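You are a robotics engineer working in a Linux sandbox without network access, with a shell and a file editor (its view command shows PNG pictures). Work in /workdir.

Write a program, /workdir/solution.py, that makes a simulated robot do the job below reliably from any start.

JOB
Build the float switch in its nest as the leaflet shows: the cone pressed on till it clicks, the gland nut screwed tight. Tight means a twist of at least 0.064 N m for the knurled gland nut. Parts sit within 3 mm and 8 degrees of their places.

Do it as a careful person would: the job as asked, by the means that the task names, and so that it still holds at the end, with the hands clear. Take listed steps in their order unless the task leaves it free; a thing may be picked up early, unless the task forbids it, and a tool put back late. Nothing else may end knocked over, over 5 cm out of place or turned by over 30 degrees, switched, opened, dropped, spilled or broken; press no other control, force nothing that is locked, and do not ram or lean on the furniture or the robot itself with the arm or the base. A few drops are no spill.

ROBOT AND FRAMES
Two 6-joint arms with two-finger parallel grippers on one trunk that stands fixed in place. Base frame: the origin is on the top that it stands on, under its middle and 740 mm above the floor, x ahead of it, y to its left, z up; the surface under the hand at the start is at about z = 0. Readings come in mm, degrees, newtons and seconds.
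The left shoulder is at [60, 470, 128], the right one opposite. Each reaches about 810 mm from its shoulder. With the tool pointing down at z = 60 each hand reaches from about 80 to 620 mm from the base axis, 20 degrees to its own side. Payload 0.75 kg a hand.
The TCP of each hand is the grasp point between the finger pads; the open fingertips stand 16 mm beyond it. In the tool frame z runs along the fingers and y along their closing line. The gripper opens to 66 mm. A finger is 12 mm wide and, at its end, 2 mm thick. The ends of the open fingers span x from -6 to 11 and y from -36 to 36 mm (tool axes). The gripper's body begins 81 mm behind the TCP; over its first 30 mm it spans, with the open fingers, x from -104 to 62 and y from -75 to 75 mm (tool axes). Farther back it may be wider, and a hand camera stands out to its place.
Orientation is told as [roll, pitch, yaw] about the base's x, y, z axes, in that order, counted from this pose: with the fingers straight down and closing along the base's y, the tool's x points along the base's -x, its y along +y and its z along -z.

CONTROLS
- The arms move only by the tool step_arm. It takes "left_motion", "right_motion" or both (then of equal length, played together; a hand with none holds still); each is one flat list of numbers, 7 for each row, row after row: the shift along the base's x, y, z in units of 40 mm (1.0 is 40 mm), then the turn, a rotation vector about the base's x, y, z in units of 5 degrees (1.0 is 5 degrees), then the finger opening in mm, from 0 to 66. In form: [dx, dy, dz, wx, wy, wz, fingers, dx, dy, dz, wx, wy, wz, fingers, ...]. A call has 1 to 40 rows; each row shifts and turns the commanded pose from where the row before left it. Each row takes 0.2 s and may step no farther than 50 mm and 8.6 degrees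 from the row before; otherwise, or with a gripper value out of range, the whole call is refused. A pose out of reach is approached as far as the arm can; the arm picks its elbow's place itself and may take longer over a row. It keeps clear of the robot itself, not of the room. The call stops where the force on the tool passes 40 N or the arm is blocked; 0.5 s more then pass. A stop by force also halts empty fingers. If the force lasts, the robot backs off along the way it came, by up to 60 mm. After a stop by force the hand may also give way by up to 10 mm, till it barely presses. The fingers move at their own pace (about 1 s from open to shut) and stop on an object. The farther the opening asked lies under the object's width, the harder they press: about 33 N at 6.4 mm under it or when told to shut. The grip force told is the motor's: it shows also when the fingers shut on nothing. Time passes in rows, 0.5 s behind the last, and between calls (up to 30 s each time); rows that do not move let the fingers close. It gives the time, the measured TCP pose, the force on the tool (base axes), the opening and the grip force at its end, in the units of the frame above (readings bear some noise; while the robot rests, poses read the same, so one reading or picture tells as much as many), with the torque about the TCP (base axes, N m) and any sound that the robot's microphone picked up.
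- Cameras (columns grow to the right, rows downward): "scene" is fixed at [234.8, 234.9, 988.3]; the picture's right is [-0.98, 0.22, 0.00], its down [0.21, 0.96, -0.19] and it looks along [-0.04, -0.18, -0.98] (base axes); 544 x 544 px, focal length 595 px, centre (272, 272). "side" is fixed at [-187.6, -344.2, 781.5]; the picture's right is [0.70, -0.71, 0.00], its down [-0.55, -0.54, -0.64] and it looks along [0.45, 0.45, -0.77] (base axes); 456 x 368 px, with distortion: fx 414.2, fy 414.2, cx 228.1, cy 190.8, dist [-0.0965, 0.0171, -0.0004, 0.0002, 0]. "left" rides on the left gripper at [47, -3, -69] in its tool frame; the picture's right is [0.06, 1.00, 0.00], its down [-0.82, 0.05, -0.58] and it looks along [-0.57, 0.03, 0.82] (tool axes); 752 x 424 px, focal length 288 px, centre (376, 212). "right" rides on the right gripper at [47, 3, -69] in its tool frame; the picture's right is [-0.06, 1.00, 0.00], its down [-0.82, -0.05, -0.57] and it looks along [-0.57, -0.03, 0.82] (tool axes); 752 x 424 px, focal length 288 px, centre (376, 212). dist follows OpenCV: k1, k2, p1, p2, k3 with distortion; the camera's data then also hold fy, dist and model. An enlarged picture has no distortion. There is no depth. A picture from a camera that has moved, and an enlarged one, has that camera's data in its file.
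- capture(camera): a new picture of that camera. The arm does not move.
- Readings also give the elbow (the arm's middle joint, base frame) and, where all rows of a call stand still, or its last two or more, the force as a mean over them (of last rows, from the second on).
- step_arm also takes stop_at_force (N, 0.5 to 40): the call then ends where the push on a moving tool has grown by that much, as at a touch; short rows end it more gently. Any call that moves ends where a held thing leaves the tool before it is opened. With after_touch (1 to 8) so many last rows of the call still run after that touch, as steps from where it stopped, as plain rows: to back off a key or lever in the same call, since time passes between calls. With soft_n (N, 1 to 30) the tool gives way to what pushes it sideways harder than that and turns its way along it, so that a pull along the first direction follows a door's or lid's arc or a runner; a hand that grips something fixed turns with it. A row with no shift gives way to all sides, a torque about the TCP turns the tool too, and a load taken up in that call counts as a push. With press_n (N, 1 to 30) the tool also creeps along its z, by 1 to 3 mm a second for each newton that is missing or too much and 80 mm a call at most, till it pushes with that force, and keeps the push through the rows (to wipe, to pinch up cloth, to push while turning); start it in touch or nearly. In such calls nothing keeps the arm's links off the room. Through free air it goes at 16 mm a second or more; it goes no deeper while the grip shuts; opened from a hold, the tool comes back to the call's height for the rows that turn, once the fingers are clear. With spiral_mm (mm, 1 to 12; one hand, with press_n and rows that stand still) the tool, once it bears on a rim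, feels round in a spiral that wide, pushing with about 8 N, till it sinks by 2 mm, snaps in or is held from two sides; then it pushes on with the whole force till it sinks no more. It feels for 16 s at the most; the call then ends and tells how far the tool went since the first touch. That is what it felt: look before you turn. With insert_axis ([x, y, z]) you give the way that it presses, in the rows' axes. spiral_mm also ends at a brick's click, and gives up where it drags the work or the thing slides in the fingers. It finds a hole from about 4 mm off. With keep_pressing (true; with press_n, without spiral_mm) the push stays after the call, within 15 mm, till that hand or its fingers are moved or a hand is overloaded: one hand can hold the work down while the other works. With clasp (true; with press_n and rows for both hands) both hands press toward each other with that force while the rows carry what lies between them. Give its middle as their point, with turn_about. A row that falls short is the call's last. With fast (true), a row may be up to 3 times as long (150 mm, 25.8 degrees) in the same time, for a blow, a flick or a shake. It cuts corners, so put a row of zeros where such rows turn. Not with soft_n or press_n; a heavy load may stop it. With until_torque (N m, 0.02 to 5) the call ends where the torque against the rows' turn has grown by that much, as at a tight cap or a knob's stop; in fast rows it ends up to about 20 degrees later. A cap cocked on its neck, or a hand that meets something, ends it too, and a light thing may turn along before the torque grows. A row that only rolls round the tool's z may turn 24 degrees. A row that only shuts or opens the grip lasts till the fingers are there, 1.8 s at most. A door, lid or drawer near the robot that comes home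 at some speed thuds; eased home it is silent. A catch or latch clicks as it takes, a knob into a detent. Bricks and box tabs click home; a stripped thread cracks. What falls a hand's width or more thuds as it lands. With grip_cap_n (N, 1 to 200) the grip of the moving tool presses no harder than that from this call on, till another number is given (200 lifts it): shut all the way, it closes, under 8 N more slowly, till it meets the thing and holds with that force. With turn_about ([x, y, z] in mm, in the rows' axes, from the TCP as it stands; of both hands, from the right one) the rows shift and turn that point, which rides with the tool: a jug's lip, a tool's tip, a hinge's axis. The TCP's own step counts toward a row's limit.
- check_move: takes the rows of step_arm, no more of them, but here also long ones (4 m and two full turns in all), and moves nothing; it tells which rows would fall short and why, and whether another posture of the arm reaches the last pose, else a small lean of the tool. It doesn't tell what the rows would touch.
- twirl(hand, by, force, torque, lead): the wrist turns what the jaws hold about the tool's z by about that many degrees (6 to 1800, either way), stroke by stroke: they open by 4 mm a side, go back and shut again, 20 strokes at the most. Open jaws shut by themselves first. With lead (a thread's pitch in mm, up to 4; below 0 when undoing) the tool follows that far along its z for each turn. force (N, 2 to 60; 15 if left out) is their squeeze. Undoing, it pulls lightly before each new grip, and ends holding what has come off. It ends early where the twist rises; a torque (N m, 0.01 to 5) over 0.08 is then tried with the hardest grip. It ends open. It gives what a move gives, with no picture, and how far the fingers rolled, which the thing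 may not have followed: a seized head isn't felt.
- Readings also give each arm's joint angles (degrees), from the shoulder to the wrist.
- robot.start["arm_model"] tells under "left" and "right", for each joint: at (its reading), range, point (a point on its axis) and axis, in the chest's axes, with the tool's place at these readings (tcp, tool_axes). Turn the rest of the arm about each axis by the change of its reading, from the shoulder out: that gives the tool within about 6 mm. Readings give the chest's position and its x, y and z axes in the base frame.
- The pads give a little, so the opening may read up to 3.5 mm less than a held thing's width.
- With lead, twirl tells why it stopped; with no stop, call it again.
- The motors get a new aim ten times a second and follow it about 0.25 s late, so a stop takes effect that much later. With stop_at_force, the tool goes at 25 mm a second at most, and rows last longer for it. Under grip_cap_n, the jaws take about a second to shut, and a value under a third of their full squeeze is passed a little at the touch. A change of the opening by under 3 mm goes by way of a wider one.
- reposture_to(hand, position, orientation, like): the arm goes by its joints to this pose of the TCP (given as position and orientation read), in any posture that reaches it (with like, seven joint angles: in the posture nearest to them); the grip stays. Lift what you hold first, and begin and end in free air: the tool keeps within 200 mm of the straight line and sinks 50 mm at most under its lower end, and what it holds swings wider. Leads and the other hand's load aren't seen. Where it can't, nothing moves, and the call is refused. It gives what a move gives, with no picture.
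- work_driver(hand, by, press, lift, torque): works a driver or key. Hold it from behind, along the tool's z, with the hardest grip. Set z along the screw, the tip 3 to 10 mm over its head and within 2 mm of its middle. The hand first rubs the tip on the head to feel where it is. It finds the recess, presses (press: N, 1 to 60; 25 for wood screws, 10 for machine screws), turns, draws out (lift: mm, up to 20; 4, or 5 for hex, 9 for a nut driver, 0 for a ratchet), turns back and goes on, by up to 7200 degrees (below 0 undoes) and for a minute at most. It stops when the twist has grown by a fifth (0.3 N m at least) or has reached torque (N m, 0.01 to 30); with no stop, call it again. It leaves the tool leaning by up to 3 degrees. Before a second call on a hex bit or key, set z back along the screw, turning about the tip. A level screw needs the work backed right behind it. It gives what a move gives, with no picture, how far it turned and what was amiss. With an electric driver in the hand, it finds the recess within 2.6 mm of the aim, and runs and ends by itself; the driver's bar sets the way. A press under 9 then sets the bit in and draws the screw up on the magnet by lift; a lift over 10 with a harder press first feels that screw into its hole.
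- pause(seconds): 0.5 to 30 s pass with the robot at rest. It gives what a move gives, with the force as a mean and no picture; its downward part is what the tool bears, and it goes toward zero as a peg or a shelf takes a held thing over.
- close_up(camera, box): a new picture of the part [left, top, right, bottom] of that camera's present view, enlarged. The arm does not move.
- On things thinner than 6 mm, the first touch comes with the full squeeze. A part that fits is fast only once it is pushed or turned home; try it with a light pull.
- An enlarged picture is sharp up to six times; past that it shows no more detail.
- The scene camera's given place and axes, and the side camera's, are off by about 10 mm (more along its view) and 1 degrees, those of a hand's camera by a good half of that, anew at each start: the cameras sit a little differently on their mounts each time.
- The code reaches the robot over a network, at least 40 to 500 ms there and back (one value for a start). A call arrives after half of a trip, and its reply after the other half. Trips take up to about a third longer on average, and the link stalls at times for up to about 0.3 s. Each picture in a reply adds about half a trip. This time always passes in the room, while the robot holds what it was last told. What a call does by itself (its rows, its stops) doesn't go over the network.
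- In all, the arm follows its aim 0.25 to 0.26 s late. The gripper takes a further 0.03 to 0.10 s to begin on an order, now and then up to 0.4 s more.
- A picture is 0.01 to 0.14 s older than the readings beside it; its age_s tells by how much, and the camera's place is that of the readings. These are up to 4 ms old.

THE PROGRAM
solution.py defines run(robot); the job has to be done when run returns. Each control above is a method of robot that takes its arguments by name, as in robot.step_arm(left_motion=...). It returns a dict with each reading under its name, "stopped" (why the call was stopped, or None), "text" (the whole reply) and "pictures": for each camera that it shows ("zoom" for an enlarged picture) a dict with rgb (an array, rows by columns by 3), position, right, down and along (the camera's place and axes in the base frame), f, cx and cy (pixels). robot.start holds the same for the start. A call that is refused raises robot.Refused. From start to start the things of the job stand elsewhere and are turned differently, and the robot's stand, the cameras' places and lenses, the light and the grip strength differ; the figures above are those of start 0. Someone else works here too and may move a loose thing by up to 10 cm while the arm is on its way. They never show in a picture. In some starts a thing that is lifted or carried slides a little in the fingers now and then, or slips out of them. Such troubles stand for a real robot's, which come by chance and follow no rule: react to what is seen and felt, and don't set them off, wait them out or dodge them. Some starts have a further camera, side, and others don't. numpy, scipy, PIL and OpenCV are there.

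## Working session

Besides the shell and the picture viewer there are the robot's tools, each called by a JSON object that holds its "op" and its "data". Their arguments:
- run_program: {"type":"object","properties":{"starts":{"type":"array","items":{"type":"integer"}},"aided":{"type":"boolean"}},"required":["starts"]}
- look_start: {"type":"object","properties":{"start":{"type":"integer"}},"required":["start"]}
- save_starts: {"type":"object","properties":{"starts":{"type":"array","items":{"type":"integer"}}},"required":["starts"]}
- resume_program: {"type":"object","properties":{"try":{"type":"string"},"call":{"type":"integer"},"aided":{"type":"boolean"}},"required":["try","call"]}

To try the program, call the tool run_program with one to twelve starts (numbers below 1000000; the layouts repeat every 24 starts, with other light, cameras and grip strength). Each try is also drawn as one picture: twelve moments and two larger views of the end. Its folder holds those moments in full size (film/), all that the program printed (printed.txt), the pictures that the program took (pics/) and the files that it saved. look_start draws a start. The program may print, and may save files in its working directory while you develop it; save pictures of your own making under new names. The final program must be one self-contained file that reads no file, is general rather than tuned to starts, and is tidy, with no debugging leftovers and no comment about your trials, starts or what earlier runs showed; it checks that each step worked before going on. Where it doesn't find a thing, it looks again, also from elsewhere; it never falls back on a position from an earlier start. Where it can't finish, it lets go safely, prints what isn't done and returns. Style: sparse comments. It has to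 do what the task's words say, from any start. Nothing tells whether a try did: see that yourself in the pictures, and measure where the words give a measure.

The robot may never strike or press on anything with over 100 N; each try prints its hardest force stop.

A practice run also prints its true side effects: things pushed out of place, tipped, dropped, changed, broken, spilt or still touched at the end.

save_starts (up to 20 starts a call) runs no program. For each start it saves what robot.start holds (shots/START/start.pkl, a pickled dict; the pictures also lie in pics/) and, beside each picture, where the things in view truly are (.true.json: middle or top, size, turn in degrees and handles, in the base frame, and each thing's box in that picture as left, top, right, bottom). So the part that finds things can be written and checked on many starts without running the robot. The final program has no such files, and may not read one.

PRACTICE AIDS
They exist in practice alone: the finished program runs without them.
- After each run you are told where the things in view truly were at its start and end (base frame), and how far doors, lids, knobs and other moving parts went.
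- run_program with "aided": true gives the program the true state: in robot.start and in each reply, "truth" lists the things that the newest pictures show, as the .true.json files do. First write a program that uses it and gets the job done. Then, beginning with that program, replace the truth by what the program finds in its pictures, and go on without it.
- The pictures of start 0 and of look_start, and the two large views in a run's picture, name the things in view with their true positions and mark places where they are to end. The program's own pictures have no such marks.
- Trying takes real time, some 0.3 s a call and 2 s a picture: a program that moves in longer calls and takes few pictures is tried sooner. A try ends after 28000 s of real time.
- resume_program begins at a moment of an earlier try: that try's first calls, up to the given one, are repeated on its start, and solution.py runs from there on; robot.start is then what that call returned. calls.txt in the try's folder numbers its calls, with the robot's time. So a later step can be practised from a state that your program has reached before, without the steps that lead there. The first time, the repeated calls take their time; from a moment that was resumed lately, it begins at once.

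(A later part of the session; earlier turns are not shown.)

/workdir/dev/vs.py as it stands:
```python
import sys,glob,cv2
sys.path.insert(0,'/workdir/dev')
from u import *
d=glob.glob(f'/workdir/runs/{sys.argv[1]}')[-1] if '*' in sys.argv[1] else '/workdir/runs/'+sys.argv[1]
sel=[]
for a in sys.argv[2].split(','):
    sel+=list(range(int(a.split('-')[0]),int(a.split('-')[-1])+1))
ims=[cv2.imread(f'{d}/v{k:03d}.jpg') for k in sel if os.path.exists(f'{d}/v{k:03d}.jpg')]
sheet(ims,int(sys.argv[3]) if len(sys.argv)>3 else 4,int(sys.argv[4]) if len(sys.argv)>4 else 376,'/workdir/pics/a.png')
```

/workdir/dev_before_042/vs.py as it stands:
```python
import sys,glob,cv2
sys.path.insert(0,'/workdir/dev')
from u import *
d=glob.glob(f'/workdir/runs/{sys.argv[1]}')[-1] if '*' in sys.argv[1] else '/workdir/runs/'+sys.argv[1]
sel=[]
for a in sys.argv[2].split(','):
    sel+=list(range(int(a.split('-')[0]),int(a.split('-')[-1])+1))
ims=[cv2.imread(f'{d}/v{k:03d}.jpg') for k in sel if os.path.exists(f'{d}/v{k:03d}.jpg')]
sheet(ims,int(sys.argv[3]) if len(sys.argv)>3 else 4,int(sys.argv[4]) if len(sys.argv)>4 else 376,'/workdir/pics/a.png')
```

{"op": "run_program", "data": {"starts": [51,53,57,59,63,10,54,56,58,60,61,62]}}

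```text
start 51: the program ran to its end; ended at 605 s after 329 calls; force stops 0; side effects: none; picture: runs/044_start51/film.png
truly, at the start (base frame, mm): float cup middle [302.0, -41.0, 25.0], turned -41.0 degrees; ball guide middle [52.0, 68.0, 25.0], turned -141.0 degrees; steel ball middle [192.0, -138.0, 10.0], turned 13.0 degrees; microswitch carrier middle [77.0, -122.0, 13.0], turned 26.0 degrees; float gasket middle [218.0, 134.0, 4.0], turned 45.0 degrees; float cone middle [411.0, 210.0, 30.0], turned -15.0 degrees; knurled gland nut middle [134.0, -75.0, 11.0], turned 2.0 degrees; ball rest middle [21.0, -191.0, 6.0], turned 45.0 degrees; leaflet middle [-87.0, 202.0, 133.0], turned 48.0 degrees
truly, at the end (base frame, mm): float cup middle [156.0, 14.0, 33.0], turned -36.0 degrees; ball guide middle [156.0, 14.0, 36.0], turned -128.0 degrees; steel ball middle [156.0, 14.0, 21.0], turned 8.0 degrees; microswitch carrier middle [156.0, 15.0, 66.0], turned -138.0 degrees; float gasket middle [156.0, 15.0, 46.0], turned 15.0 degrees; float cone middle [156.0, 14.0, 80.0], turned -72.0 degrees; knurled gland nut middle [156.0, 14.0, 111.0], turned -12.0 degrees; leaflet middle [-87.0, 202.0, 133.0], turned 48.0 degrees

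start 53: the program ran to its end; ended at 703 s after 389 calls; force stops 0; side effects: none; picture: runs/044_start53/film.png
truly, at the start (base frame, mm): float cup middle [201.0, -73.0, 25.0], turned -37.0 degrees; ball guide middle [-119.0, -83.0, 25.0], turned 15.0 degrees; steel ball middle [47.0, -72.0, 10.0], turned 108.0 degrees; microswitch carrier middle [-28.0, -125.0, 13.0], turned -73.0 degrees; float gasket middle [359.0, 223.0, 4.0], turned 76.0 degrees; float cone middle [333.0, 82.0, 30.0], turned 162.0 degrees; knurled gland nut middle [227.0, 241.0, 11.0], turned 103.0 degrees; ball rest middle [21.0, -191.0, 6.0], turned 45.0 degrees
truly, at the end (base frame, mm): float cup middle [156.0, 14.0, 33.0], turned -35.0 degrees; ball guide middle [157.0, 14.0, 36.0], turned -14.0 degrees; steel ball middle [156.0, 14.0, 21.0], turned 90.0 degrees; microswitch carrier middle [156.0, 14.0, 66.0], turned 51.0 degrees; float gasket middle [157.0, 14.0, 46.0], turned 131.0 degrees; float cone middle [156.0, 14.0, 80.0], turned 175.0 degrees; knurled gland nut middle [156.0, 14.0, 111.0], turned 114.0 degrees

start 57: the program ran to its end; ended at 492 s after 309 calls; force stops 0; side effects: none; picture: runs/044_start57/film.png
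truly, at the start (base frame, mm): float cup middle [425.0, 256.0, 25.0], turned -106.0 degrees; ball guide middle [321.0, 489.0, 25.0], turned 107.0 degrees; steel ball middle [327.0, 255.0, 10.0], turned -113.0 degrees; microswitch carrier middle [395.0, 376.0, 13.0], turned 23.0 degrees; float gasket middle [107.0, 163.0, 4.0], turned -144.0 degrees; float cone middle [265.0, 72.0, 30.0], turned 59.0 degrees; knurled gland nut middle [26.0, 132.0, 11.0], turned 52.0 degrees; ball rest middle [332.0, 403.0, 6.0], turned -135.0 degrees
truly, at the end (base frame, mm): float cup middle [198.0, 198.0, 33.0], turned 40.0 degrees; ball guide middle [198.0, 198.0, 36.0], turned -147.0 degrees; steel ball middle [197.0, 198.0, 21.0], turned 43.0 degrees; microswitch carrier middle [198.0, 198.0, 66.0], turned -125.0 degrees; float gasket middle [198.0, 198.0, 46.0], turned 55.0 degrees; float cone middle [198.0, 198.0, 80.0], turned -127.0 degrees; knurled gland nut middle [198.0, 198.0, 111.0], turned -116.0 degrees; ball rest middle [332.0, 403.0, 6.0], turned -135.0 degrees

start 59: the program ran to its end; ended at 584 s after 339 calls; force stops 0; side effects: none; picture: runs/044_start59/film.png
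truly, at the start (base frame, mm): float cup middle [348.0, 21.0, 25.0], turned 24.0 degrees; ball guide middle [169.0, -9.0, 25.0], turned -45.0 degrees; steel ball middle [88.0, -29.0, 10.0], turned -59.0 degrees; microswitch carrier middle [2.0, -116.0, 13.0], turned 162.0 degrees; float gasket middle [496.0, 106.0, 4.0], turned 88.0 degrees; float cone middle [355.0, 176.0, 30.0], turned 42.0 degrees; knurled gland nut middle [509.0, 265.0, 11.0], turned 173.0 degrees; leaflet middle [191.0, 276.0, 133.0], turned 39.0 degrees; ball rest middle [92.0, -120.0, 6.0], turned 45.0 degrees
truly, at the end (base frame, mm): float cup middle [226.0, 84.0, 33.0], turned 34.0 degrees; ball guide middle [226.0, 84.0, 36.0], turned -51.0 degrees; steel ball middle [226.0, 84.0, 21.0], turned -61.0 degrees; microswitch carrier middle [226.0, 84.0, 66.0], turned 42.0 degrees; float gasket middle [226.0, 84.0, 46.0], turned -42.0 degrees; float cone middle [226.0, 84.0, 80.0], turned 6.0 degrees; knurled gland nut middle [226.0, 84.0, 111.0], turned 118.0 degrees; leaflet middle [191.0, 276.0, 133.0], turned 39.0 degrees
Mishap: the cup isn't where it was. Trying again.

start 63: the program ran to its end; ended at 701 s after 354 calls; force stops 0; side effects: none; picture: runs/044_start63/film.png
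truly, at the start (base frame, mm): float cup middle [85.0, -72.0, 25.0], turned 126.0 degrees; ball guide middle [-29.0, -82.0, 25.0], turned -73.0 degrees; steel ball middle [133.0, -219.0, 10.0], turned 127.0 degrees; microswitch carrier middle [233.0, 54.0, 13.0], turned 109.0 degrees; float gasket middle [362.0, 219.0, 4.0], turned 34.0 degrees; float cone middle [227.0, 221.0, 30.0], turned -110.0 degrees; knurled gland nut middle [178.0, 112.0, 11.0], turned -160.0 degrees; ball rest middle [21.0, -191.0, 6.0], turned 45.0 degrees
truly, at the end (base frame, mm): float cup middle [156.0, 15.0, 33.0], turned 100.0 degrees; ball guide middle [156.0, 14.0, 36.0], turned -97.0 degrees; steel ball middle [156.0, 14.0, 21.0], turned 124.0 degrees; microswitch carrier middle [157.0, 15.0, 66.0], turned 45.0 degrees; float gasket middle [156.0, 14.0, 46.0], turned 70.0 degrees; float cone middle [156.0, 15.0, 80.0], turned -148.0 degrees; knurled gland nut middle [156.0, 15.0, 111.0], turned 172.0 degrees; leaflet middle [-72.0, 202.0, 133.0], turned 49.0 degrees

start 10: the program ran to its end; ended at 678 s after 395 calls; force stops 0; side effects: none; picture: runs/044_start10/film.png
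truly, at the start (base frame, mm): float cup middle [12.0, -160.0, 25.0], turned -142.0 degrees; ball guide middle [194.0, -401.0, 25.0], turned -54.0 degrees; steel ball middle [84.0, -207.0, 10.0], turned 125.0 degrees; microswitch carrier middle [34.0, -289.0, 13.0], turned -126.0 degrees; float gasket middle [57.0, 117.0, 4.0], turned 155.0 degrees; float cone middle [153.0, 113.0, 30.0], turned -13.0 degrees; knurled gland nut middle [112.0, 11.0, 11.0], turned -38.0 degrees; ball rest middle [150.0, -320.0, 6.0], turned 90.0 degrees
truly, at the end (base frame, mm): float cup middle [100.0, -80.0, 33.0], turned 69.0 degrees; ball guide middle [99.0, -80.0, 36.0], turned -102.0 degrees; steel ball middle [99.0, -80.0, 21.0], turned 46.0 degrees; microswitch carrier middle [99.0, -80.0, 66.0], turned 85.0 degrees; float gasket middle [99.0, -80.0, 46.0], turned 140.0 degrees; float cone middle [100.0, -80.0, 80.0], turned -24.0 degrees; knurled gland nut middle [100.0, -80.0, 111.0], turned -59.0 degrees; ball rest middle [150.0, -320.0, 6.0], turned 90.0 degrees

start 54: the program ran to its end; ended at 609 s after 350 calls; force stops 0; side effects: none; picture: runs/044_start54/film.png
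truly, at the start (base frame, mm): float cup middle [258.0, -129.0, 25.0], turned 62.0 degrees; ball guide middle [196.0, -186.0, 25.0], turned 8.0 degrees; steel ball middle [195.0, -28.0, 10.0], turned 12.0 degrees; microswitch carrier middle [6.0, -149.0, 13.0], turned 30.0 degrees; float gasket middle [84.0, 62.0, 4.0], turned 150.0 degrees; float cone middle [387.0, -60.0, 30.0], turned -106.0 degrees; knurled gland nut middle [151.0, 211.0, 11.0], turned 57.0 degrees
truly, at the end (base frame, mm): float cup middle [84.0, -56.0, 33.0], turned 2.0 degrees; ball guide middle [85.0, -56.0, 36.0], turned -80.0 degrees; steel ball middle [84.0, -56.0, 21.0], turned -89.0 degrees; microswitch carrier middle [84.0, -56.0, 66.0], turned 49.0 degrees; float gasket middle [85.0, -56.0, 46.0], turned 71.0 degrees; float cone middle [84.0, -56.0, 80.0], turned -124.0 degrees; knurled gland nut middle [84.0, -56.0, 111.0], turned 39.0 degrees

start 56: the program ran to its end; ended at 632 s after 365 calls; force stops 0; side effects: none; picture: runs/044_start56/film.png
truly, at the start (base frame, mm): float cup middle [156.0, -287.0, 25.0], turned -9.0 degrees; ball guide middle [243.0, -235.0, 25.0], turned -70.0 degrees; steel ball middle [281.0, -134.0, 10.0], turned 22.0 degrees; microswitch carrier middle [198.0, -101.0, 13.0], turned -120.0 degrees; float gasket middle [57.0, -117.0, 4.0], turned 49.0 degrees; float cone middle [-112.0, 163.0, 30.0], turned 129.0 degrees; knurled gland nut middle [76.0, 149.0, 11.0], turned -173.0 degrees; ball rest middle [332.0, -191.0, 6.0], turned 135.0 degrees
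truly, at the end (base frame, mm): float cup middle [128.0, -56.0, 33.0], turned 0.0 degrees; ball guide middle [127.0, -56.0, 36.0], turned -54.0 degrees; steel ball middle [127.0, -57.0, 21.0], turned -7.0 degrees; microswitch carrier middle [127.0, -57.0, 66.0], turned -43.0 degrees; float gasket middle [127.0, -56.0, 46.0], turned 78.0 degrees; float cone middle [128.0, -56.0, 80.0], turned 157.0 degrees; knurled gland nut middle [128.0, -56.0, 111.0], turned 175.0 degrees; ball rest middle [332.0, -191.0, 6.0], turned 135.0 degrees

start 58: the program ran to its end; ended at 545 s after 353 calls; force stops 0; side effects: none; picture: runs/044_start58/film.png
truly, at the start (base frame, mm): float cup middle [12.0, -160.0, 25.0], turned -143.0 degrees; ball guide middle [193.0, -401.0, 25.0], turned -54.0 degrees; steel ball middle [84.0, -207.0, 10.0], turned 125.0 degrees; microswitch carrier middle [34.0, -289.0, 13.0], turned -126.0 degrees; float gasket middle [57.0, 117.0, 4.0], turned 155.0 degrees; float cone middle [153.0, 113.0, 30.0], turned -13.0 degrees; knurled gland nut middle [112.0, 11.0, 11.0], turned -38.0 degrees; ball rest middle [150.0, -320.0, 6.0], turned 90.0 degrees
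truly, at the end (base frame, mm): float cup middle [100.0, -81.0, 33.0], turned 58.0 degrees; ball guide middle [99.0, -81.0, 36.0], turned -112.0 degrees; steel ball middle [99.0, -81.0, 21.0], turned 37.0 degrees; microswitch carrier middle [99.0, -81.0, 66.0], turned 74.0 degrees; float gasket middle [100.0, -81.0, 46.0], turned 139.0 degrees; float cone middle [100.0, -81.0, 80.0], turned -34.0 degrees; knurled gland nut middle [100.0, -81.0, 111.0], turned -68.0 degrees; ball rest middle [150.0, -320.0, 6.0], turned 90.0 degrees

start 60: the program ran to its end; ended at 645 s after 400 calls; force stops 0; side effects: none; picture: runs/044_start60/film.png
truly, at the start (base frame, mm): float cup middle [53.0, -165.0, 25.0], turned -144.0 degrees; ball guide middle [63.0, 57.0, 25.0], turned -113.0 degrees; steel ball middle [160.0, -239.0, 10.0], turned 26.0 degrees; microswitch carrier middle [-21.0, -325.0, 13.0], turned -39.0 degrees; float gasket middle [173.0, 99.0, 4.0], turned 70.0 degrees; float cone middle [-10.0, 151.0, 30.0], turned 155.0 degrees; knurled gland nut middle [208.0, -109.0, 11.0], turned -25.0 degrees; ball rest middle [150.0, -320.0, 6.0], turned 90.0 degrees
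truly, at the end (base frame, mm): float cup middle [100.0, -80.0, 33.0], turned -22.0 degrees; ball guide middle [100.0, -80.0, 36.0], turned 51.0 degrees; steel ball middle [100.0, -80.0, 21.0], turned 134.0 degrees; microswitch carrier middle [101.0, -80.0, 66.0], turned 98.0 degrees; float gasket middle [100.0, -80.0, 46.0], turned -87.0 degrees; float cone middle [100.0, -80.0, 80.0], turned -18.0 degrees; knurled gland nut middle [100.0, -80.0, 111.0], turned 163.0 degrees; ball rest middle [150.0, -320.0, 6.0], turned 90.0 degrees

start 61: the program ran to its end; ended at 609 s after 366 calls; force stops 0; side effects: none; picture: runs/044_start61/film.png
truly, at the start (base frame, mm): float cup middle [228.0, 56.0, 25.0], turned -34.0 degrees; ball guide middle [94.0, 92.0, 25.0], turned 62.0 degrees; steel ball middle [70.0, -183.0, 10.0], turned 79.0 degrees; microswitch carrier middle [85.0, -120.0, 13.0], turned 50.0 degrees; float gasket middle [326.0, 75.0, 4.0], turned -122.0 degrees; float cone middle [266.0, 302.0, 30.0], turned -87.0 degrees; knurled gland nut middle [123.0, 143.0, 11.0], turned 178.0 degrees; ball rest middle [150.0, -220.0, 6.0], turned 90.0 degrees
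truly, at the end (base frame, mm): float cup middle [100.0, 20.0, 33.0], turned -19.0 degrees; ball guide middle [100.0, 20.0, 36.0], turned 33.0 degrees; steel ball middle [101.0, 20.0, 21.0], turned -117.0 degrees; microswitch carrier middle [100.0, 20.0, 66.0], turned 89.0 degrees; float gasket middle [100.0, 20.0, 46.0], turned -161.0 degrees; float cone middle [100.0, 20.0, 80.0], turned -143.0 degrees; knurled gland nut middle [100.0, 20.0, 111.0], turned 154.0 degrees; ball rest middle [150.0, -220.0, 6.0], turned 90.0 degrees
Mishap: the guide isn't where it was. Trying again.

start 62: the program ran to its end; ended at 186 s after 99 calls; force stops 0; side effects: none; picture: runs/044_start62/film.png
truly, at the start (base frame, mm): float cup middle [285.0, 260.0, 25.0], turned 25.0 degrees; ball guide middle [179.0, 295.0, 25.0], turned -131.0 degrees; steel ball middle [232.0, 315.0, 10.0], turned -70.0 degrees; microswitch carrier middle [432.0, 295.0, 13.0], turned 115.0 degrees; float gasket middle [231.0, 66.0, 4.0], turned -146.0 degrees; float cone middle [129.0, -77.0, 30.0], turned 17.0 degrees; knurled gland nut middle [50.0, 114.0, 11.0], turned -27.0 degrees; ball rest middle [332.0, 403.0, 6.0], turned -135.0 degrees
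truly, at the end (base frame, mm): float cup middle [284.0, 261.0, 25.0], turned 27.0 degrees; ball guide middle [179.0, 295.0, 25.0], turned -131.0 degrees; steel ball middle [232.0, 315.0, 10.0], turned -70.0 degrees; microswitch carrier middle [432.0, 295.0, 13.0], turned 115.0 degrees; float gasket middle [231.0, 66.0, 4.0], turned -146.0 degrees; float cone middle [129.0, -77.0, 30.0], turned 17.0 degrees; knurled gland nut middle [50.0, 114.0, 11.0], turned -27.0 degrees; ball rest middle [332.0, 403.0, 6.0], turned -135.0 degrees
Mishap: the fingers don't close on the float cup. Trying again.
Mishap: the fingers don't close on the float cup. Trying again.
Mishap: the fingers don't close on the float cup. Trying again.
Mishap: the fingers don't close on the float cup. Trying again.
Mishap: the fingers don't close on the float cup. Trying again.
Giving up: the fingers don't close on the float cup. Not done: fitting the float cup, fitting the ball guide, fitting the steel ball, fitting the microswitch carrier, fitting the gasket, fitting the cone, fitting the gland nut, tightening the gland nut.
```

```bash
cd /workdir && grep "set_fingers\|grasp" runs/044_start62/log.txt | head -8; for s in 51 53 57 59 63 10 54 56 58 60 61; do echo "== $s"; grep "^grasp\|^set_fingers(0" runs/044_start$s/log.txt | grep "set_fingers" | head -8 | awk '{printf "%s/%s ", $5, $7}'; echo; grep "carrier sup" runs/044_start$s/log.txt | tail -2 | cut -c1-120; grep "^turn_nut" runs/044_start$s/log.txt | tail -12 | awk '{for(i=1;i<=NF;i++) if($i=="turned") printf "%s%s ", $(i+1), ($(i-1)=="True"?"*":"")}'; echo; done
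```

```text
set_fingers(0) -> None gap 57.6 sq 28.2 F [-0.7  0.6  6.3] z 53.5 #42(+1) t83
grasp(left, cup, [290.17 253.98   0.26], 25) FAILED the fingers don't close on the float cup #42 t83
set_fingers(65.60) -> None gap 66.0 sq 0.0 F [ 0.8 -0.4  1.4] z 53.4 #43(+1) t85
set_fingers(0) -> None gap 57.7 sq 28.0 F [-1.7  2.1  2.6] z 53.7 #53(+1) t102
grasp(left, cup, [296.08 258.56  -0.07], 25) FAILED the fingers don't close on the float cup #53 t102
set_fingers(65.70) -> None gap 66.0 sq 0.0 F [-1.   1.6  1.7] z 53.7 #54(+1) t103
set_fingers(0) -> None gap 57.8 sq 27.9 F [-1.1 -0.9  8.1] z 53.2 #64(+1) t118
grasp(left, cup, [295.29 254.31  -0.05], 25) FAILED the fingers don't close on the float cup #64 t118
== 51
50.9/33.3 27.0/33.0 18.2/33.5 36.9/33.2 58.1/33.3 13.7/33.0 23.6/32.6 23.9/32.8 
   [45] carrier sup 0.76 n 181 loc 0.00 at [ 3.4   0.16 18.64] tilt [-1.67 -1.09] yaw 31
   [47] carrier sup 0.86 n 208 loc 0.00 at [156.26  17.71  54.88] tilt [-0.46 -0.12] yaw 58
1239 1548 1858 2135 2141 2147 2154 2160 2166 2172 2174* 2176* 
== 53
51.1/33.4 26.6/33.1 18.1/32.4 36.6/32.9 58.5/32.9 13.7/32.9 13.7/32.8 23.7/33.0 
   [44] carrier sup 0.79 n 169 loc 0.00 at [ 2.59 -0.16 20.59] tilt [-1.74 -0.05] yaw 12
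   [46] carrier sup 0.91 n 191 loc 0.00 at [154.93  14.88  53.94] tilt [-0.07 -0.18] yaw 60
1240 1550 1859 2135 2141 2147 2152 2158 2164 2169 2174* 2178* 
== 57
51.0/29.2 26.6/29.0 18.2/29.2 37.0/29.1 58.6/28.8 13.8/29.2 23.7/29.3 23.7/28.9 
   [44] carrier sup 0.67 n 185 loc 0.00 at [ 1.13 -0.04 20.  ] tilt [-0.06  0.24] yaw 137
   [46] carrier sup 0.92 n 185 loc 0.00 at [198.2  199.33  55.01] tilt [-0.33 -0.47] yaw 59
2134 2140 2145 2151 2157 2162 2167 2173 2179 2182* 2187 2357 
== 59
51.0/26.9 26.9/26.9 18.2/26.8 37.0/26.9 58.8/26.9 13.7/26.7 23.8/27.2 23.8/27.4 
   [46] carrier sup 0.79 n 150 loc 0.00 at [-0.45  0.01 19.28] tilt [11.91  0.14] yaw -41
   [48] carrier sup 0.87 n 180 loc 0.00 at [225.94  84.2   55.26] tilt [0.34 0.65] yaw 55
928 1238 1547 1856 2134 2140 2147 2153 2159 2165 2171 2176* 
== 63
51.1/31.7 26.4/32.4 18.3/32.0 36.6/31.6 58.6/31.9 13.9/32.0 23.6/31.8 23.9/32.3 
   [44] carrier sup 0.67 n 186 loc 0.00 at [ 0.81  0.12 21.02] tilt [-0.27 -0.59] yaw -80
   [46] carrier sup 0.91 n 188 loc 0.00 at [155.41  17.04  54.58] tilt [ 0.15 -0.08] yaw 60
1240 1550 1861 2135 2142 2148 2155 2161 2168 2174 2180* 2181* 
== 10
50.8/31.6 26.6/32.1 18.4/31.8 36.4/32.1 58.7/32.0 13.7/31.9 13.7/31.8 23.4/32.6 
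   [44] carrier sup 0.71 n 154 loc 0.00 at [ 2.27 -0.08 19.38] tilt [0.22 0.2 ] yaw -103
   [46] carrier sup 0.83 n 221 loc 0.00 at [101.18 -82.29  54.66] tilt [0.54 0.24] yaw 103
1795 1995 2134 2140 2146 2151 2157 2163 2168 2169* 2173* 2177 
== 54
51.0/22.0 26.6/21.8 18.5/22.4 37.0/21.7 58.5/22.0 13.9/22.4 23.8/22.4 23.8/21.7 
   [44] carrier sup 0.69 n 171 loc 0.00 at [ 1.16 -0.07 20.2 ] tilt [-0.66 -0.48] yaw 50
   [46] carrier sup 0.91 n 199 loc 0.00 at [ 85.16 -57.    54.11] tilt [-0.06  0.24] yaw 58
1438 1678 1917 2134 2141 2146 2152 2158 2163 2169 2173* 2178* 
== 56
50.9/33.4 26.4/32.9 18.2/32.7 37.0/32.7 58.8/32.8 13.7/33.2 23.5/33.3 23.5/32.6 
   [44] carrier sup 0.69 n 186 loc 0.00 at [ 2.98 -0.11 19.76] tilt [-0.14  0.87] yaw -90
   [46] carrier sup 0.80 n 198 loc 0.00 at [123.85 -59.2   54.32] tilt [-0.01 -0.09] yaw 148
1239 1548 1858 2134 2140 2146 2152 2157 2163 2166* 2169* 2177 
== 58
50.8/30.6 26.5/30.7 18.2/31.2 36.5/30.8 58.5/31.1 13.5/30.6 13.9/31.2 23.6/31.0 
   [44] carrier sup 0.65 n 153 loc 0.00 at [ 0.79 -0.11 19.75] tilt [0.5  0.51] yaw -103
   [46] carrier sup 0.87 n 209 loc 0.00 at [101.26 -83.71  54.52] tilt [0.51 0.2 ] yaw 102
1399 1599 1799 1999 2135 2142 2148 2154 2160 2166 2173 2177 
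== 60
51.0/25.0 26.7/24.8 18.3/24.8 36.8/24.9 58.9/24.9 13.9/25.0 23.8/24.8 23.8/25.1 
   [44] carrier sup 0.80 n 144 loc 0.00 at [ 1.66  0.08 20.8 ] tilt [11.43  0.54] yaw 159
   [46] carrier sup 0.87 n 199 loc 0.00 at [ 99.14 -76.95  54.34] tilt [-0.19 -0.13] yaw 105
2228 2234 2239 2244 2250 2256 2261 2267 2272 2278 2282* 2358 
== 61
51.3/33.2 26.5/32.4 18.2/33.1 36.6/33.0 58.4/33.1 13.8/33.4 23.5/32.9 23.5/33.0 
   [47] carrier sup 0.65 n 184 loc 0.00 at [ 2.01  0.15 19.91] tilt [-0.35 -0.75] yaw 121
   [49] carrier sup 0.89 n 151 loc 0.00 at [101.29  20.08  55.01] tilt [-0.24  0.18] yaw 103
1537 1756 1976 2135 2141 2147 2153 2159 2164 2169* 2170* 2176 
```

```bash
cd /workdir && grep -v "^settle\|^set_f" runs/044_start62/log.txt | cut -c1-210 | head -70
```

```text
   [1] mast sup 0.97 n 91 loc 0.00 at [-13.31  -0.23  -1.05] tilt [0.03 0.23] yaw -0
   [2] fingers sup 0.79 n 138 loc 0.00 at [-5.68  2.25  4.1 ] tilt [ 0.22 -0.4 ] yaw -1
   [3] fingers sup 0.15 n 167 loc 0.00 at [ 10.18  -3.72 -10.47] tilt [0.07 0.2 ] yaw -0
travel(left, [309.8 470.2 280. ]) -> None miss [ 0.3  0.3  1.4  0.1 -0.4 -0.1] stance [ -0.07 249.7  278.6    0.17   0.4 ] #2(+1) t3
travel(right, [ 309.8 -469.8  280. ]) -> None miss [-0.6  1.2  0.4 -0.1 -0.3 -0.1] stance [ -0.27 250.6  279.6    0.37   0.3 ] #3(+1) t5
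   [4] nest sup 0.69 n 450 loc 0.61 at [193.69 197.27 -16.38] tilt [-0.54  0.91] yaw 45
   [5] cup sup 0.29 n 641 loc 0.91 at [132.61 -73.77   4.41] tilt [-1.31 -0.73] yaw 4
   [5] cone sup 0.85 n 274 loc 0.97 at [127.84 -75.71  -4.01] tilt [0.74 0.18] yaw -0
   [6] cup sup 0.75 n 645 loc 0.97 at [280.6  262.95  -8.82] tilt [0.18 0.31] yaw 0
   [6] cone sup 0.39 n 276 loc 0.94 at [279.9  265.52  -2.75] tilt [ 0.75 -1.29] yaw 2
   [7] carrier sup 0.76 n 195 loc 0.86 at [426.97 299.31  -1.75] tilt [-0.16 -0.04] yaw 115
   [8] guide sup 0.79 n 238 loc 0.68 at [173.83 296.16  -0.82] tilt [ 0.24 -0.21] yaw -0
   [8] fallen guide sup 0.32 n 207 loc 0.31 at [164.61 289.72   0.39] tilt [0.04 0.04] yaw 28
   [9] rest sup 0.54 n 177 loc 0.66 at [326.32 405.67  -4.44] tilt [-0.56  0.22] yaw 45
   [10] nut sup 0.30 n 87 loc 0.67 at [ 47.38 115.11  -0.57] tilt [ 0.   -0.04] yaw -0
   [11] gasket sup 0.49 n 339 loc 0.78 at [228.38  68.59  -6.1 ] tilt [0.22 0.43] yaw -5
   [12] ball sup 0.60 n 29 loc 0.82 at [226.33 316.59   0.13] tilt [-0.01 -0.01] yaw 0
survey((nest, cup, guide, ball, carrier, gasket, cone, nut)) -> None {'nest': [195.0, 200.0, 0.0], 'cone': [129.0, -75.0, 0.0], 'cup': [281.0, 264.0, 0.0], 'carrier': [427.0, 299.0, 0.0], 'guide': [174.0, 296.0
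travel(left, [180.8  199.74 150.  ]) -> None miss [ 0.6  -0.86 -0.9   0.    0.2   0.1 ] stance [-65.94 295.26 150.9   65.84  -0.2 ] #15(+1) t13
   [13] fingers sup 0.62 n 215 loc 0.00 at [-0.06 -0.21  0.36] tilt [0.08 0.26] yaw -1
   [14] nest sup 0.79 n 371 loc 0.85 at [207.93 210.48 -10.23] tilt [-0.31 -2.23] yaw 45
travel(left, [199.54 195.78 115.  ]) -> None miss [ 0.89 -0.13  0.81 -0.65 -0.51 -0.11] stance [ -63.15  307.44  114.19 -156.74   -0.81] #18(+1) t21
   [15] nest sup 0.74 n 564 loc 0.93 at [188.55 194.2    1.59] tilt [-0.24 -0.01] yaw 45
travel(left, [198.64 200.22 115.  ]) -> None miss [ 0.61 -0.48  0.94  0.58 -0.23  0.36] stance [-62.85 302.89 114.06 -47.51  -0.63] #20(+1) t25
   [16] nest sup 0.73 n 498 loc 0.94 at [199.81 192.64  -0.23] tilt [ 1.45 -0.8 ] yaw 45
practise(left, nest) -> None  #21(+7) t25
travel(left, [309.8 470.2 280. ]) -> None miss [-1.07 -3.23 -0.65 -0.4   0.49 -0.35] stance [  0.74 251.1  280.65  -0.39  -0.5 ] #22(+1) t30
travel(right, [164.09 135.27 132.2 ]) -> None miss [ 4.69  1.27 12.2   1.14 -0.02 -0.16] stance [ 80.63 611.96 120.   -20.47 -23.  ] #23(+1) t39
   [17] fingers sup 0.45 n 210 loc 0.00 at [  8.37   3.77 -12.32] tilt [ 0.34 -0.13] yaw 1
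   [18] nest sup 0.69 n 311 loc 0.65 at [189.19 196.99  -0.16] tilt [ 2.93 -1.36] yaw 46
travel(right, [208.35 140.95  99.01]) -> None miss [-2.14 -0.32 -4.12  0.43  0.39 -0.12] stance [  76.15  629.37  103.13 -156.02   33.5 ] #26(+1) t47
   [19] nest sup 0.72 n 446 loc 0.67 at [201.58 196.01   3.97] tilt [ 0.15 -0.3 ] yaw 45
travel(right, [229.92 141.96  95.09]) -> None miss [-0.04  0.82  4.01 -0.08 -0.48  0.74] stance [ 74.44 634.2   91.09  44.83 -34.31] #29(+2) t57
   [20] nest sup 0.58 n 596 loc 0.86 at [198.14 193.6   -0.65] tilt [0.04 0.49] yaw 45
practise(right, nest) -> None  #30(+9) t57
== (cup) #30 t57
choose(cup, [285.97 258.11   0.  ], True) -> ((left, 3.49, 0.00), 78.53)  #30(+0) t57
travel(right, [ 309.8 -469.8  280. ]) -> None miss [ -0.95   0.52 -11.35  -0.03   1.67  -0.1 ] stance [ -0.12 250.95 291.35   0.22  -1.67] #32(+2) t68
travel(left, [284.57 257.59  94.  ]) -> None miss [ 3.3   1.67 -1.3  -0.29 -0.68 -0.42] stance [ -44.05  308.16   95.3  -115.53   -0.54] #33(+1) t74
   [21] cup sup 0.68 n 493 loc 0.92 at [286.56 254.41   1.52] tilt [-0.34 -0.61] yaw 0
   [22] cup sup 0.69 n 629 loc 0.94 at [290.13 253.93   0.43] tilt [-0.19 -0.35] yaw 0
grasp(left, cup, [290.17 253.98   0.26], 25) FAILED the fingers don't close on the float cup #42 t83
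pick(cup) FAILED the fingers don't close on the float cup #42 t83
add(cup) FAILED the fingers don't close on the float cup #42 t83
!! Mishap: the fingers don't close on the float cup. Trying again.
back_off() -> None  #44(+2) t88
== (cup) #44 t88
choose(cup, [289.77 254.19   0.  ], True) -> ((left, 0.35, 0.00), 76.46)  #44(+0) t88
travel(left, [291.18 254.71  94.  ]) -> None miss [-0.51  0.36 -1.23 -0.04  0.97  0.26] stance [-42.95 316.8   95.23  62.68  -0.93] #45(+1) t94
   [23] cup sup 0.69 n 474 loc 0.94 at [294.25 258.35   0.64] tilt [0.66 1.57] yaw 0
   [24] cup sup 0.69 n 617 loc 0.96 at [295.81 258.28   0.07] tilt [0.46 1.21] yaw 0
grasp(left, cup, [296.08 258.56  -0.07], 25) FAILED the fingers don't close on the float cup #53 t102
pick(cup) FAILED the fingers don't close on the float cup #53 t102
add(cup) FAILED the fingers don't close on the float cup #53 t102
!! Mishap: the fingers don't close on the float cup. Trying again.
back_off() -> None  #55(+2) t106
== (cup) #55 t106
choose(cup, [295.86 258.87   0.  ], True) -> ((left, 4.71, 0.00), 61.68)  #55(+0) t106
travel(left, [295.86 257.37  94.  ]) -> None miss [-1.14  0.78 -0.79  0.27 -0.26 -0.01] stance [-42.   319.21  94.79 -47.99  -0.27] #56(+1) t110
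   [25] cup sup 0.68 n 508 loc 0.95 at [294.71 254.6    0.44] tilt [ 0.41 -0.26] yaw 0
   [26] cup sup 0.66 n 735 loc 0.93 at [295.37 254.24  -0.06] tilt [ 0.38 -0.18] yaw 0
grasp(left, cup, [295.29 254.31  -0.05], 25) FAILED the fingers don't close on the float cup #64 t118
pick(cup) FAILED the fingers don't close on the float cup #64 t118
add(cup) FAILED the fingers don't close on the float cup #64 t118
!! Mishap: the fingers don't close on the float cup. Trying again.
back_off() -> None  #66(+2) t124
== (cup) #66 t124
choose(cup, [295.03 254.47   0.  ], True) -> ((left, 1.75, 0.00), 56.17)  #66(+0) t124
travel(left, [294.77 255.95  94.  ]) -> None miss [ 0.05 -0.54 -2.32 -0.45  0.51 -0.08] stance [-42.29 317.58  96.32 142.37  -0.35] #67(+1) t130
   [27] cup sup 0.70 n 483 loc 0.92 at [291.01 260.77   0.03] tilt [-0.4   0.51] yaw 0
```

```bash
cd /workdir && python3 dev/vs.py 044_start62 2,13,3,17,22,26 2 1500; for r in runs/044_* runs/041_* runs/039_*; do echo $r $(grep "fingers sup" $r/log.txt | awk '{printf "%s ", $4}'); done
```

```text
runs/044_start10 0.88 0.80 0.77 0.76
runs/044_start51 0.94 0.94 0.81 0.90
runs/044_start53 0.96 0.95 0.58 0.92
runs/044_start54 0.88 0.86 0.76 0.63
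runs/044_start56 0.79 0.85 0.89 0.56
runs/044_start57 0.78 0.59 0.74 0.86
runs/044_start58 0.92 0.80 0.92 0.83
runs/044_start59 0.79 0.89 0.80 0.90
runs/044_start60 0.82 0.86 0.86 0.89
runs/044_start61 0.92 0.84 0.63 0.66
runs/044_start62 0.79 0.15 0.62 0.45
runs/044_start63 0.89 0.90 0.65 0.90
runs/041_start48 0.88 0.72 0.87 0.81
runs/041_start49 0.95 0.78 0.63 0.66
runs/041_start50 0.96 0.93 0.92 0.85
runs/041_start51 0.94 0.94 0.82 0.90
runs/041_start52 0.88 0.72 0.63 0.64
runs/041_start53 0.96 0.95 0.62 0.94
runs/041_start55 0.94 0.88 0.95 0.88
runs/041_start57 0.78 0.59 0.74 0.94
runs/041_start59 0.79 0.89 0.79 0.89
runs/041_start63 0.89 0.90 0.69 0.89
runs/041_start66 0.79 0.79 0.66 0.72
runs/041_start68 0.84 0.82 0.78 0.81
runs/039_start10 0.88 0.80 0.76 0.76
runs/039_start12 0.83 0.72 0.80 0.76
runs/039_start13 0.93 0.75 0.57 0.57
runs/039_start14 0.86 0.77 0.82 0.50
runs/039_start16 0.91 0.84 0.67 0.56
runs/039_start17 0.89 0.84 0.87 0.72
runs/039_start21 0.94 0.76 0.50 0.72
runs/039_start22 0.94 0.93 0.78 0.85
runs/039_start6 0.91 0.94 0.83 0.85
runs/039_start8 0.82 0.85 0.84 0.51
```

View /workdir/pics/a.png

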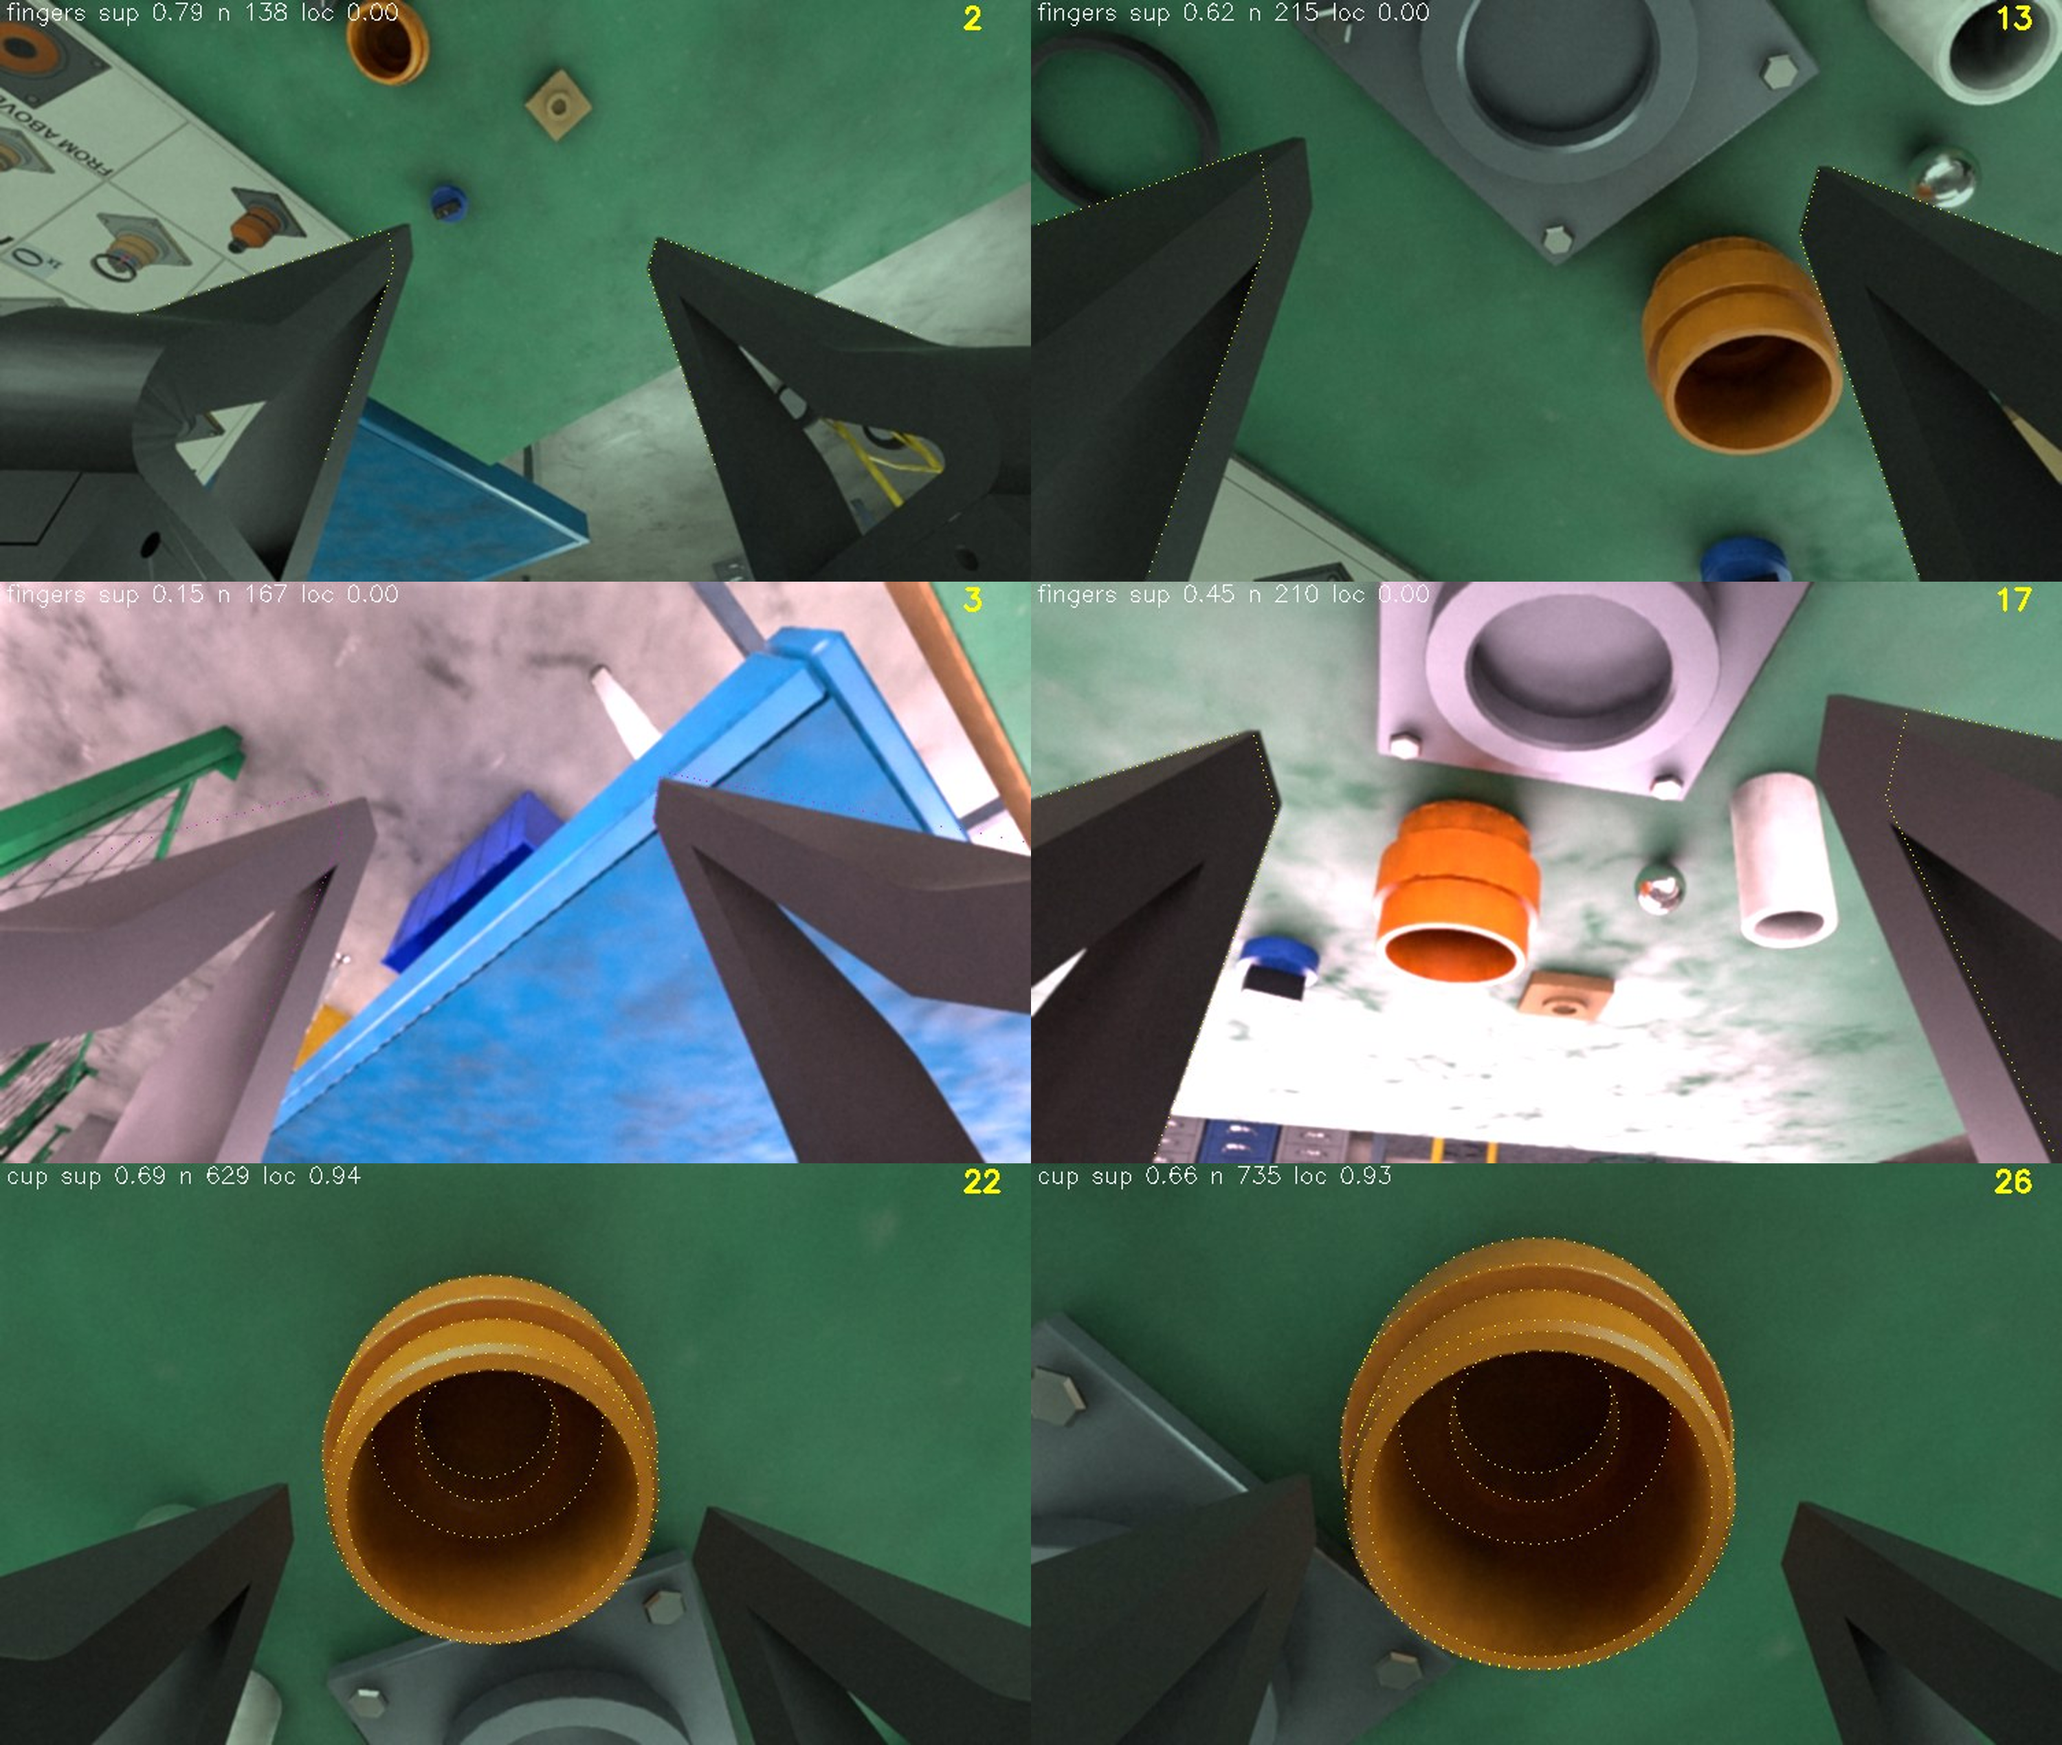

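{"op": "save_starts", "data": {"starts": [62,300,301,302,303,304,305,306,307,308,309,310,311,312,313,314,315,316,317,318]}}

```text
shots/62: start.pkl, pics/000_scene.true.json, pics/000_right.true.json, pics/000_left.true.json, pics/000_side.true.json
shots/300: start.pkl, pics/000_scene.true.json, pics/000_right.true.json, pics/000_left.true.json, pics/000_side.true.json
shots/301: start.pkl, pics/000_scene.true.json, pics/000_right.true.json, pics/000_left.true.json, pics/000_side.true.json
shots/302: start.pkl, pics/000_scene.true.json, pics/000_right.true.json, pics/000_left.true.json, pics/000_side.true.json
shots/303: start.pkl, pics/000_scene.true.json, pics/000_right.true.json, pics/000_left.true.json, pics/000_side.true.json
shots/304: start.pkl, pics/000_scene.true.json, pics/000_right.true.json, pics/000_left.true.json, pics/000_side.true.json
shots/305: start.pkl, pics/000_scene.true.json, pics/000_right.true.json, pics/000_left.true.json, pics/000_side.true.json
shots/306: start.pkl, pics/000_scene.true.json, pics/000_right.true.json, pics/000_left.true.json, pics/000_side.true.json
shots/307: start.pkl, pics/000_scene.true.json, pics/000_right.true.json, pics/000_left.true.json, pics/000_side.true.json
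shots/308: start.pkl, pics/000_scene.true.json, pics/000_right.true.json, pics/000_left.true.json, pics/000_side.true.json
shots/309: start.pkl, pics/000_scene.true.json, pics/000_right.true.json, pics/000_left.true.json, pics/000_side.true.json
shots/310: start.pkl, pics/000_scene.true.json, pics/000_right.true.json, pics/000_left.true.json, pics/000_side.true.json
shots/311: start.pkl, pics/000_scene.true.json, pics/000_right.true.json, pics/000_left.true.json, pics/000_side.true.json
shots/312: start.pkl, pics/000_scene.true.json, pics/000_right.true.json, pics/000_left.true.json, pics/000_side.true.json
shots/313: start.pkl, pics/000_scene.true.json, pics/000_right.true.json, pics/000_left.true.json, pics/000_side.true.json
shots/314: start.pkl, pics/000_scene.true.json, pics/000_right.true.json, pics/000_left.true.json, pics/000_side.true.json
shots/315: start.pkl, pics/000_scene.true.json, pics/000_right.true.json, pics/000_left.true.json, pics/000_side.true.json
shots/316: start.pkl, pics/000_scene.true.json, pics/000_right.true.json, pics/000_left.true.json, pics/000_side.true.json
shots/317: start.pkl, pics/000_scene.true.json, pics/000_right.true.json, pics/000_left.true.json, pics/000_side.true.json
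shots/318: start.pkl, pics/000_scene.true.json, pics/000_right.true.json, pics/000_left.true.json, pics/000_side.true.json
```

```bash
cd /workdir && cat dev/lib.py; ls shots | wc -l; ls runs/044_start62/pics | head -40; nproc
```

```text
import glob,sys
sys.path.insert(0,'/workdir/dev')
from u import *
for f in sorted(glob.glob('/workdir/dev/[a-h]_*.py')): exec(compile(open(f).read(),f,'exec'))
np.set_printoptions(precision=2,suppress=True,linewidth=200)
def draw(view,things,hiders=(),im=None,col=(0,255,255),k=1,sp=5.0):
    if im is None: im=cv2.resize(np.clip(view.image[:,:,::-1],0,255).astype(np.uint8),None,fx=k,fy=k,interpolation=cv2.INTER_CUBIC)
    for i,(s,p) in enumerate(things):
        e=visible_edges(view,s,p,list(hiders)+[t for j,t in enumerate(things) if j!=i],sp)
        for u in e[1]:
            x,y=ip((u+.5)*k-.5); im[max(y,0):y+1+(k>1),max(x,0):x+1+(k>1)]=col
    return im
import types
_mod=sys.modules['sol']=types.ModuleType('sol')
for _k,_v in list(globals().items()):
    if isinstance(_v,type): setattr(_mod,_k,_v)
class _Robot: pass
_mod._Robot=_Robot
def state(run,n): return pickle.load(open(f'/workdir/runs/{run}/state_{n}.pkl','rb'))[0]
def view_at(bench,eye,path):
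    pic=load(path)
    if eye in bench.arms: bench.arms[eye].read_pose(View.told_camera(pic)@bench.calibration.told[eye].inv())
    return View(pic,bench.calibration.camera(eye),bench.gains.get(eye))
49
000_left.json
000_left.png
000_right.json
000_right.png
000_scene.json
000_scene.png
000_side.json
000_side.png
001_zoom.json
001_zoom.png
005_scene.json
005_scene.png
006_zoom.json
006_zoom.png
007_zoom.json
007_zoom.png
008_zoom.json
008_zoom.png
009_zoom.json
009_zoom.png
010_zoom.json
010_zoom.png
011_zoom.json
011_zoom.png
012_zoom.json
012_zoom.png
013_zoom.json
013_zoom.png
014_zoom.json
014_zoom.png
015_zoom.json
015_zoom.png
018_zoom.json
018_zoom.png
019_zoom.json
019_zoom.png
022_zoom.json
022_zoom.png
024_zoom.json
024_zoom.png
2
```

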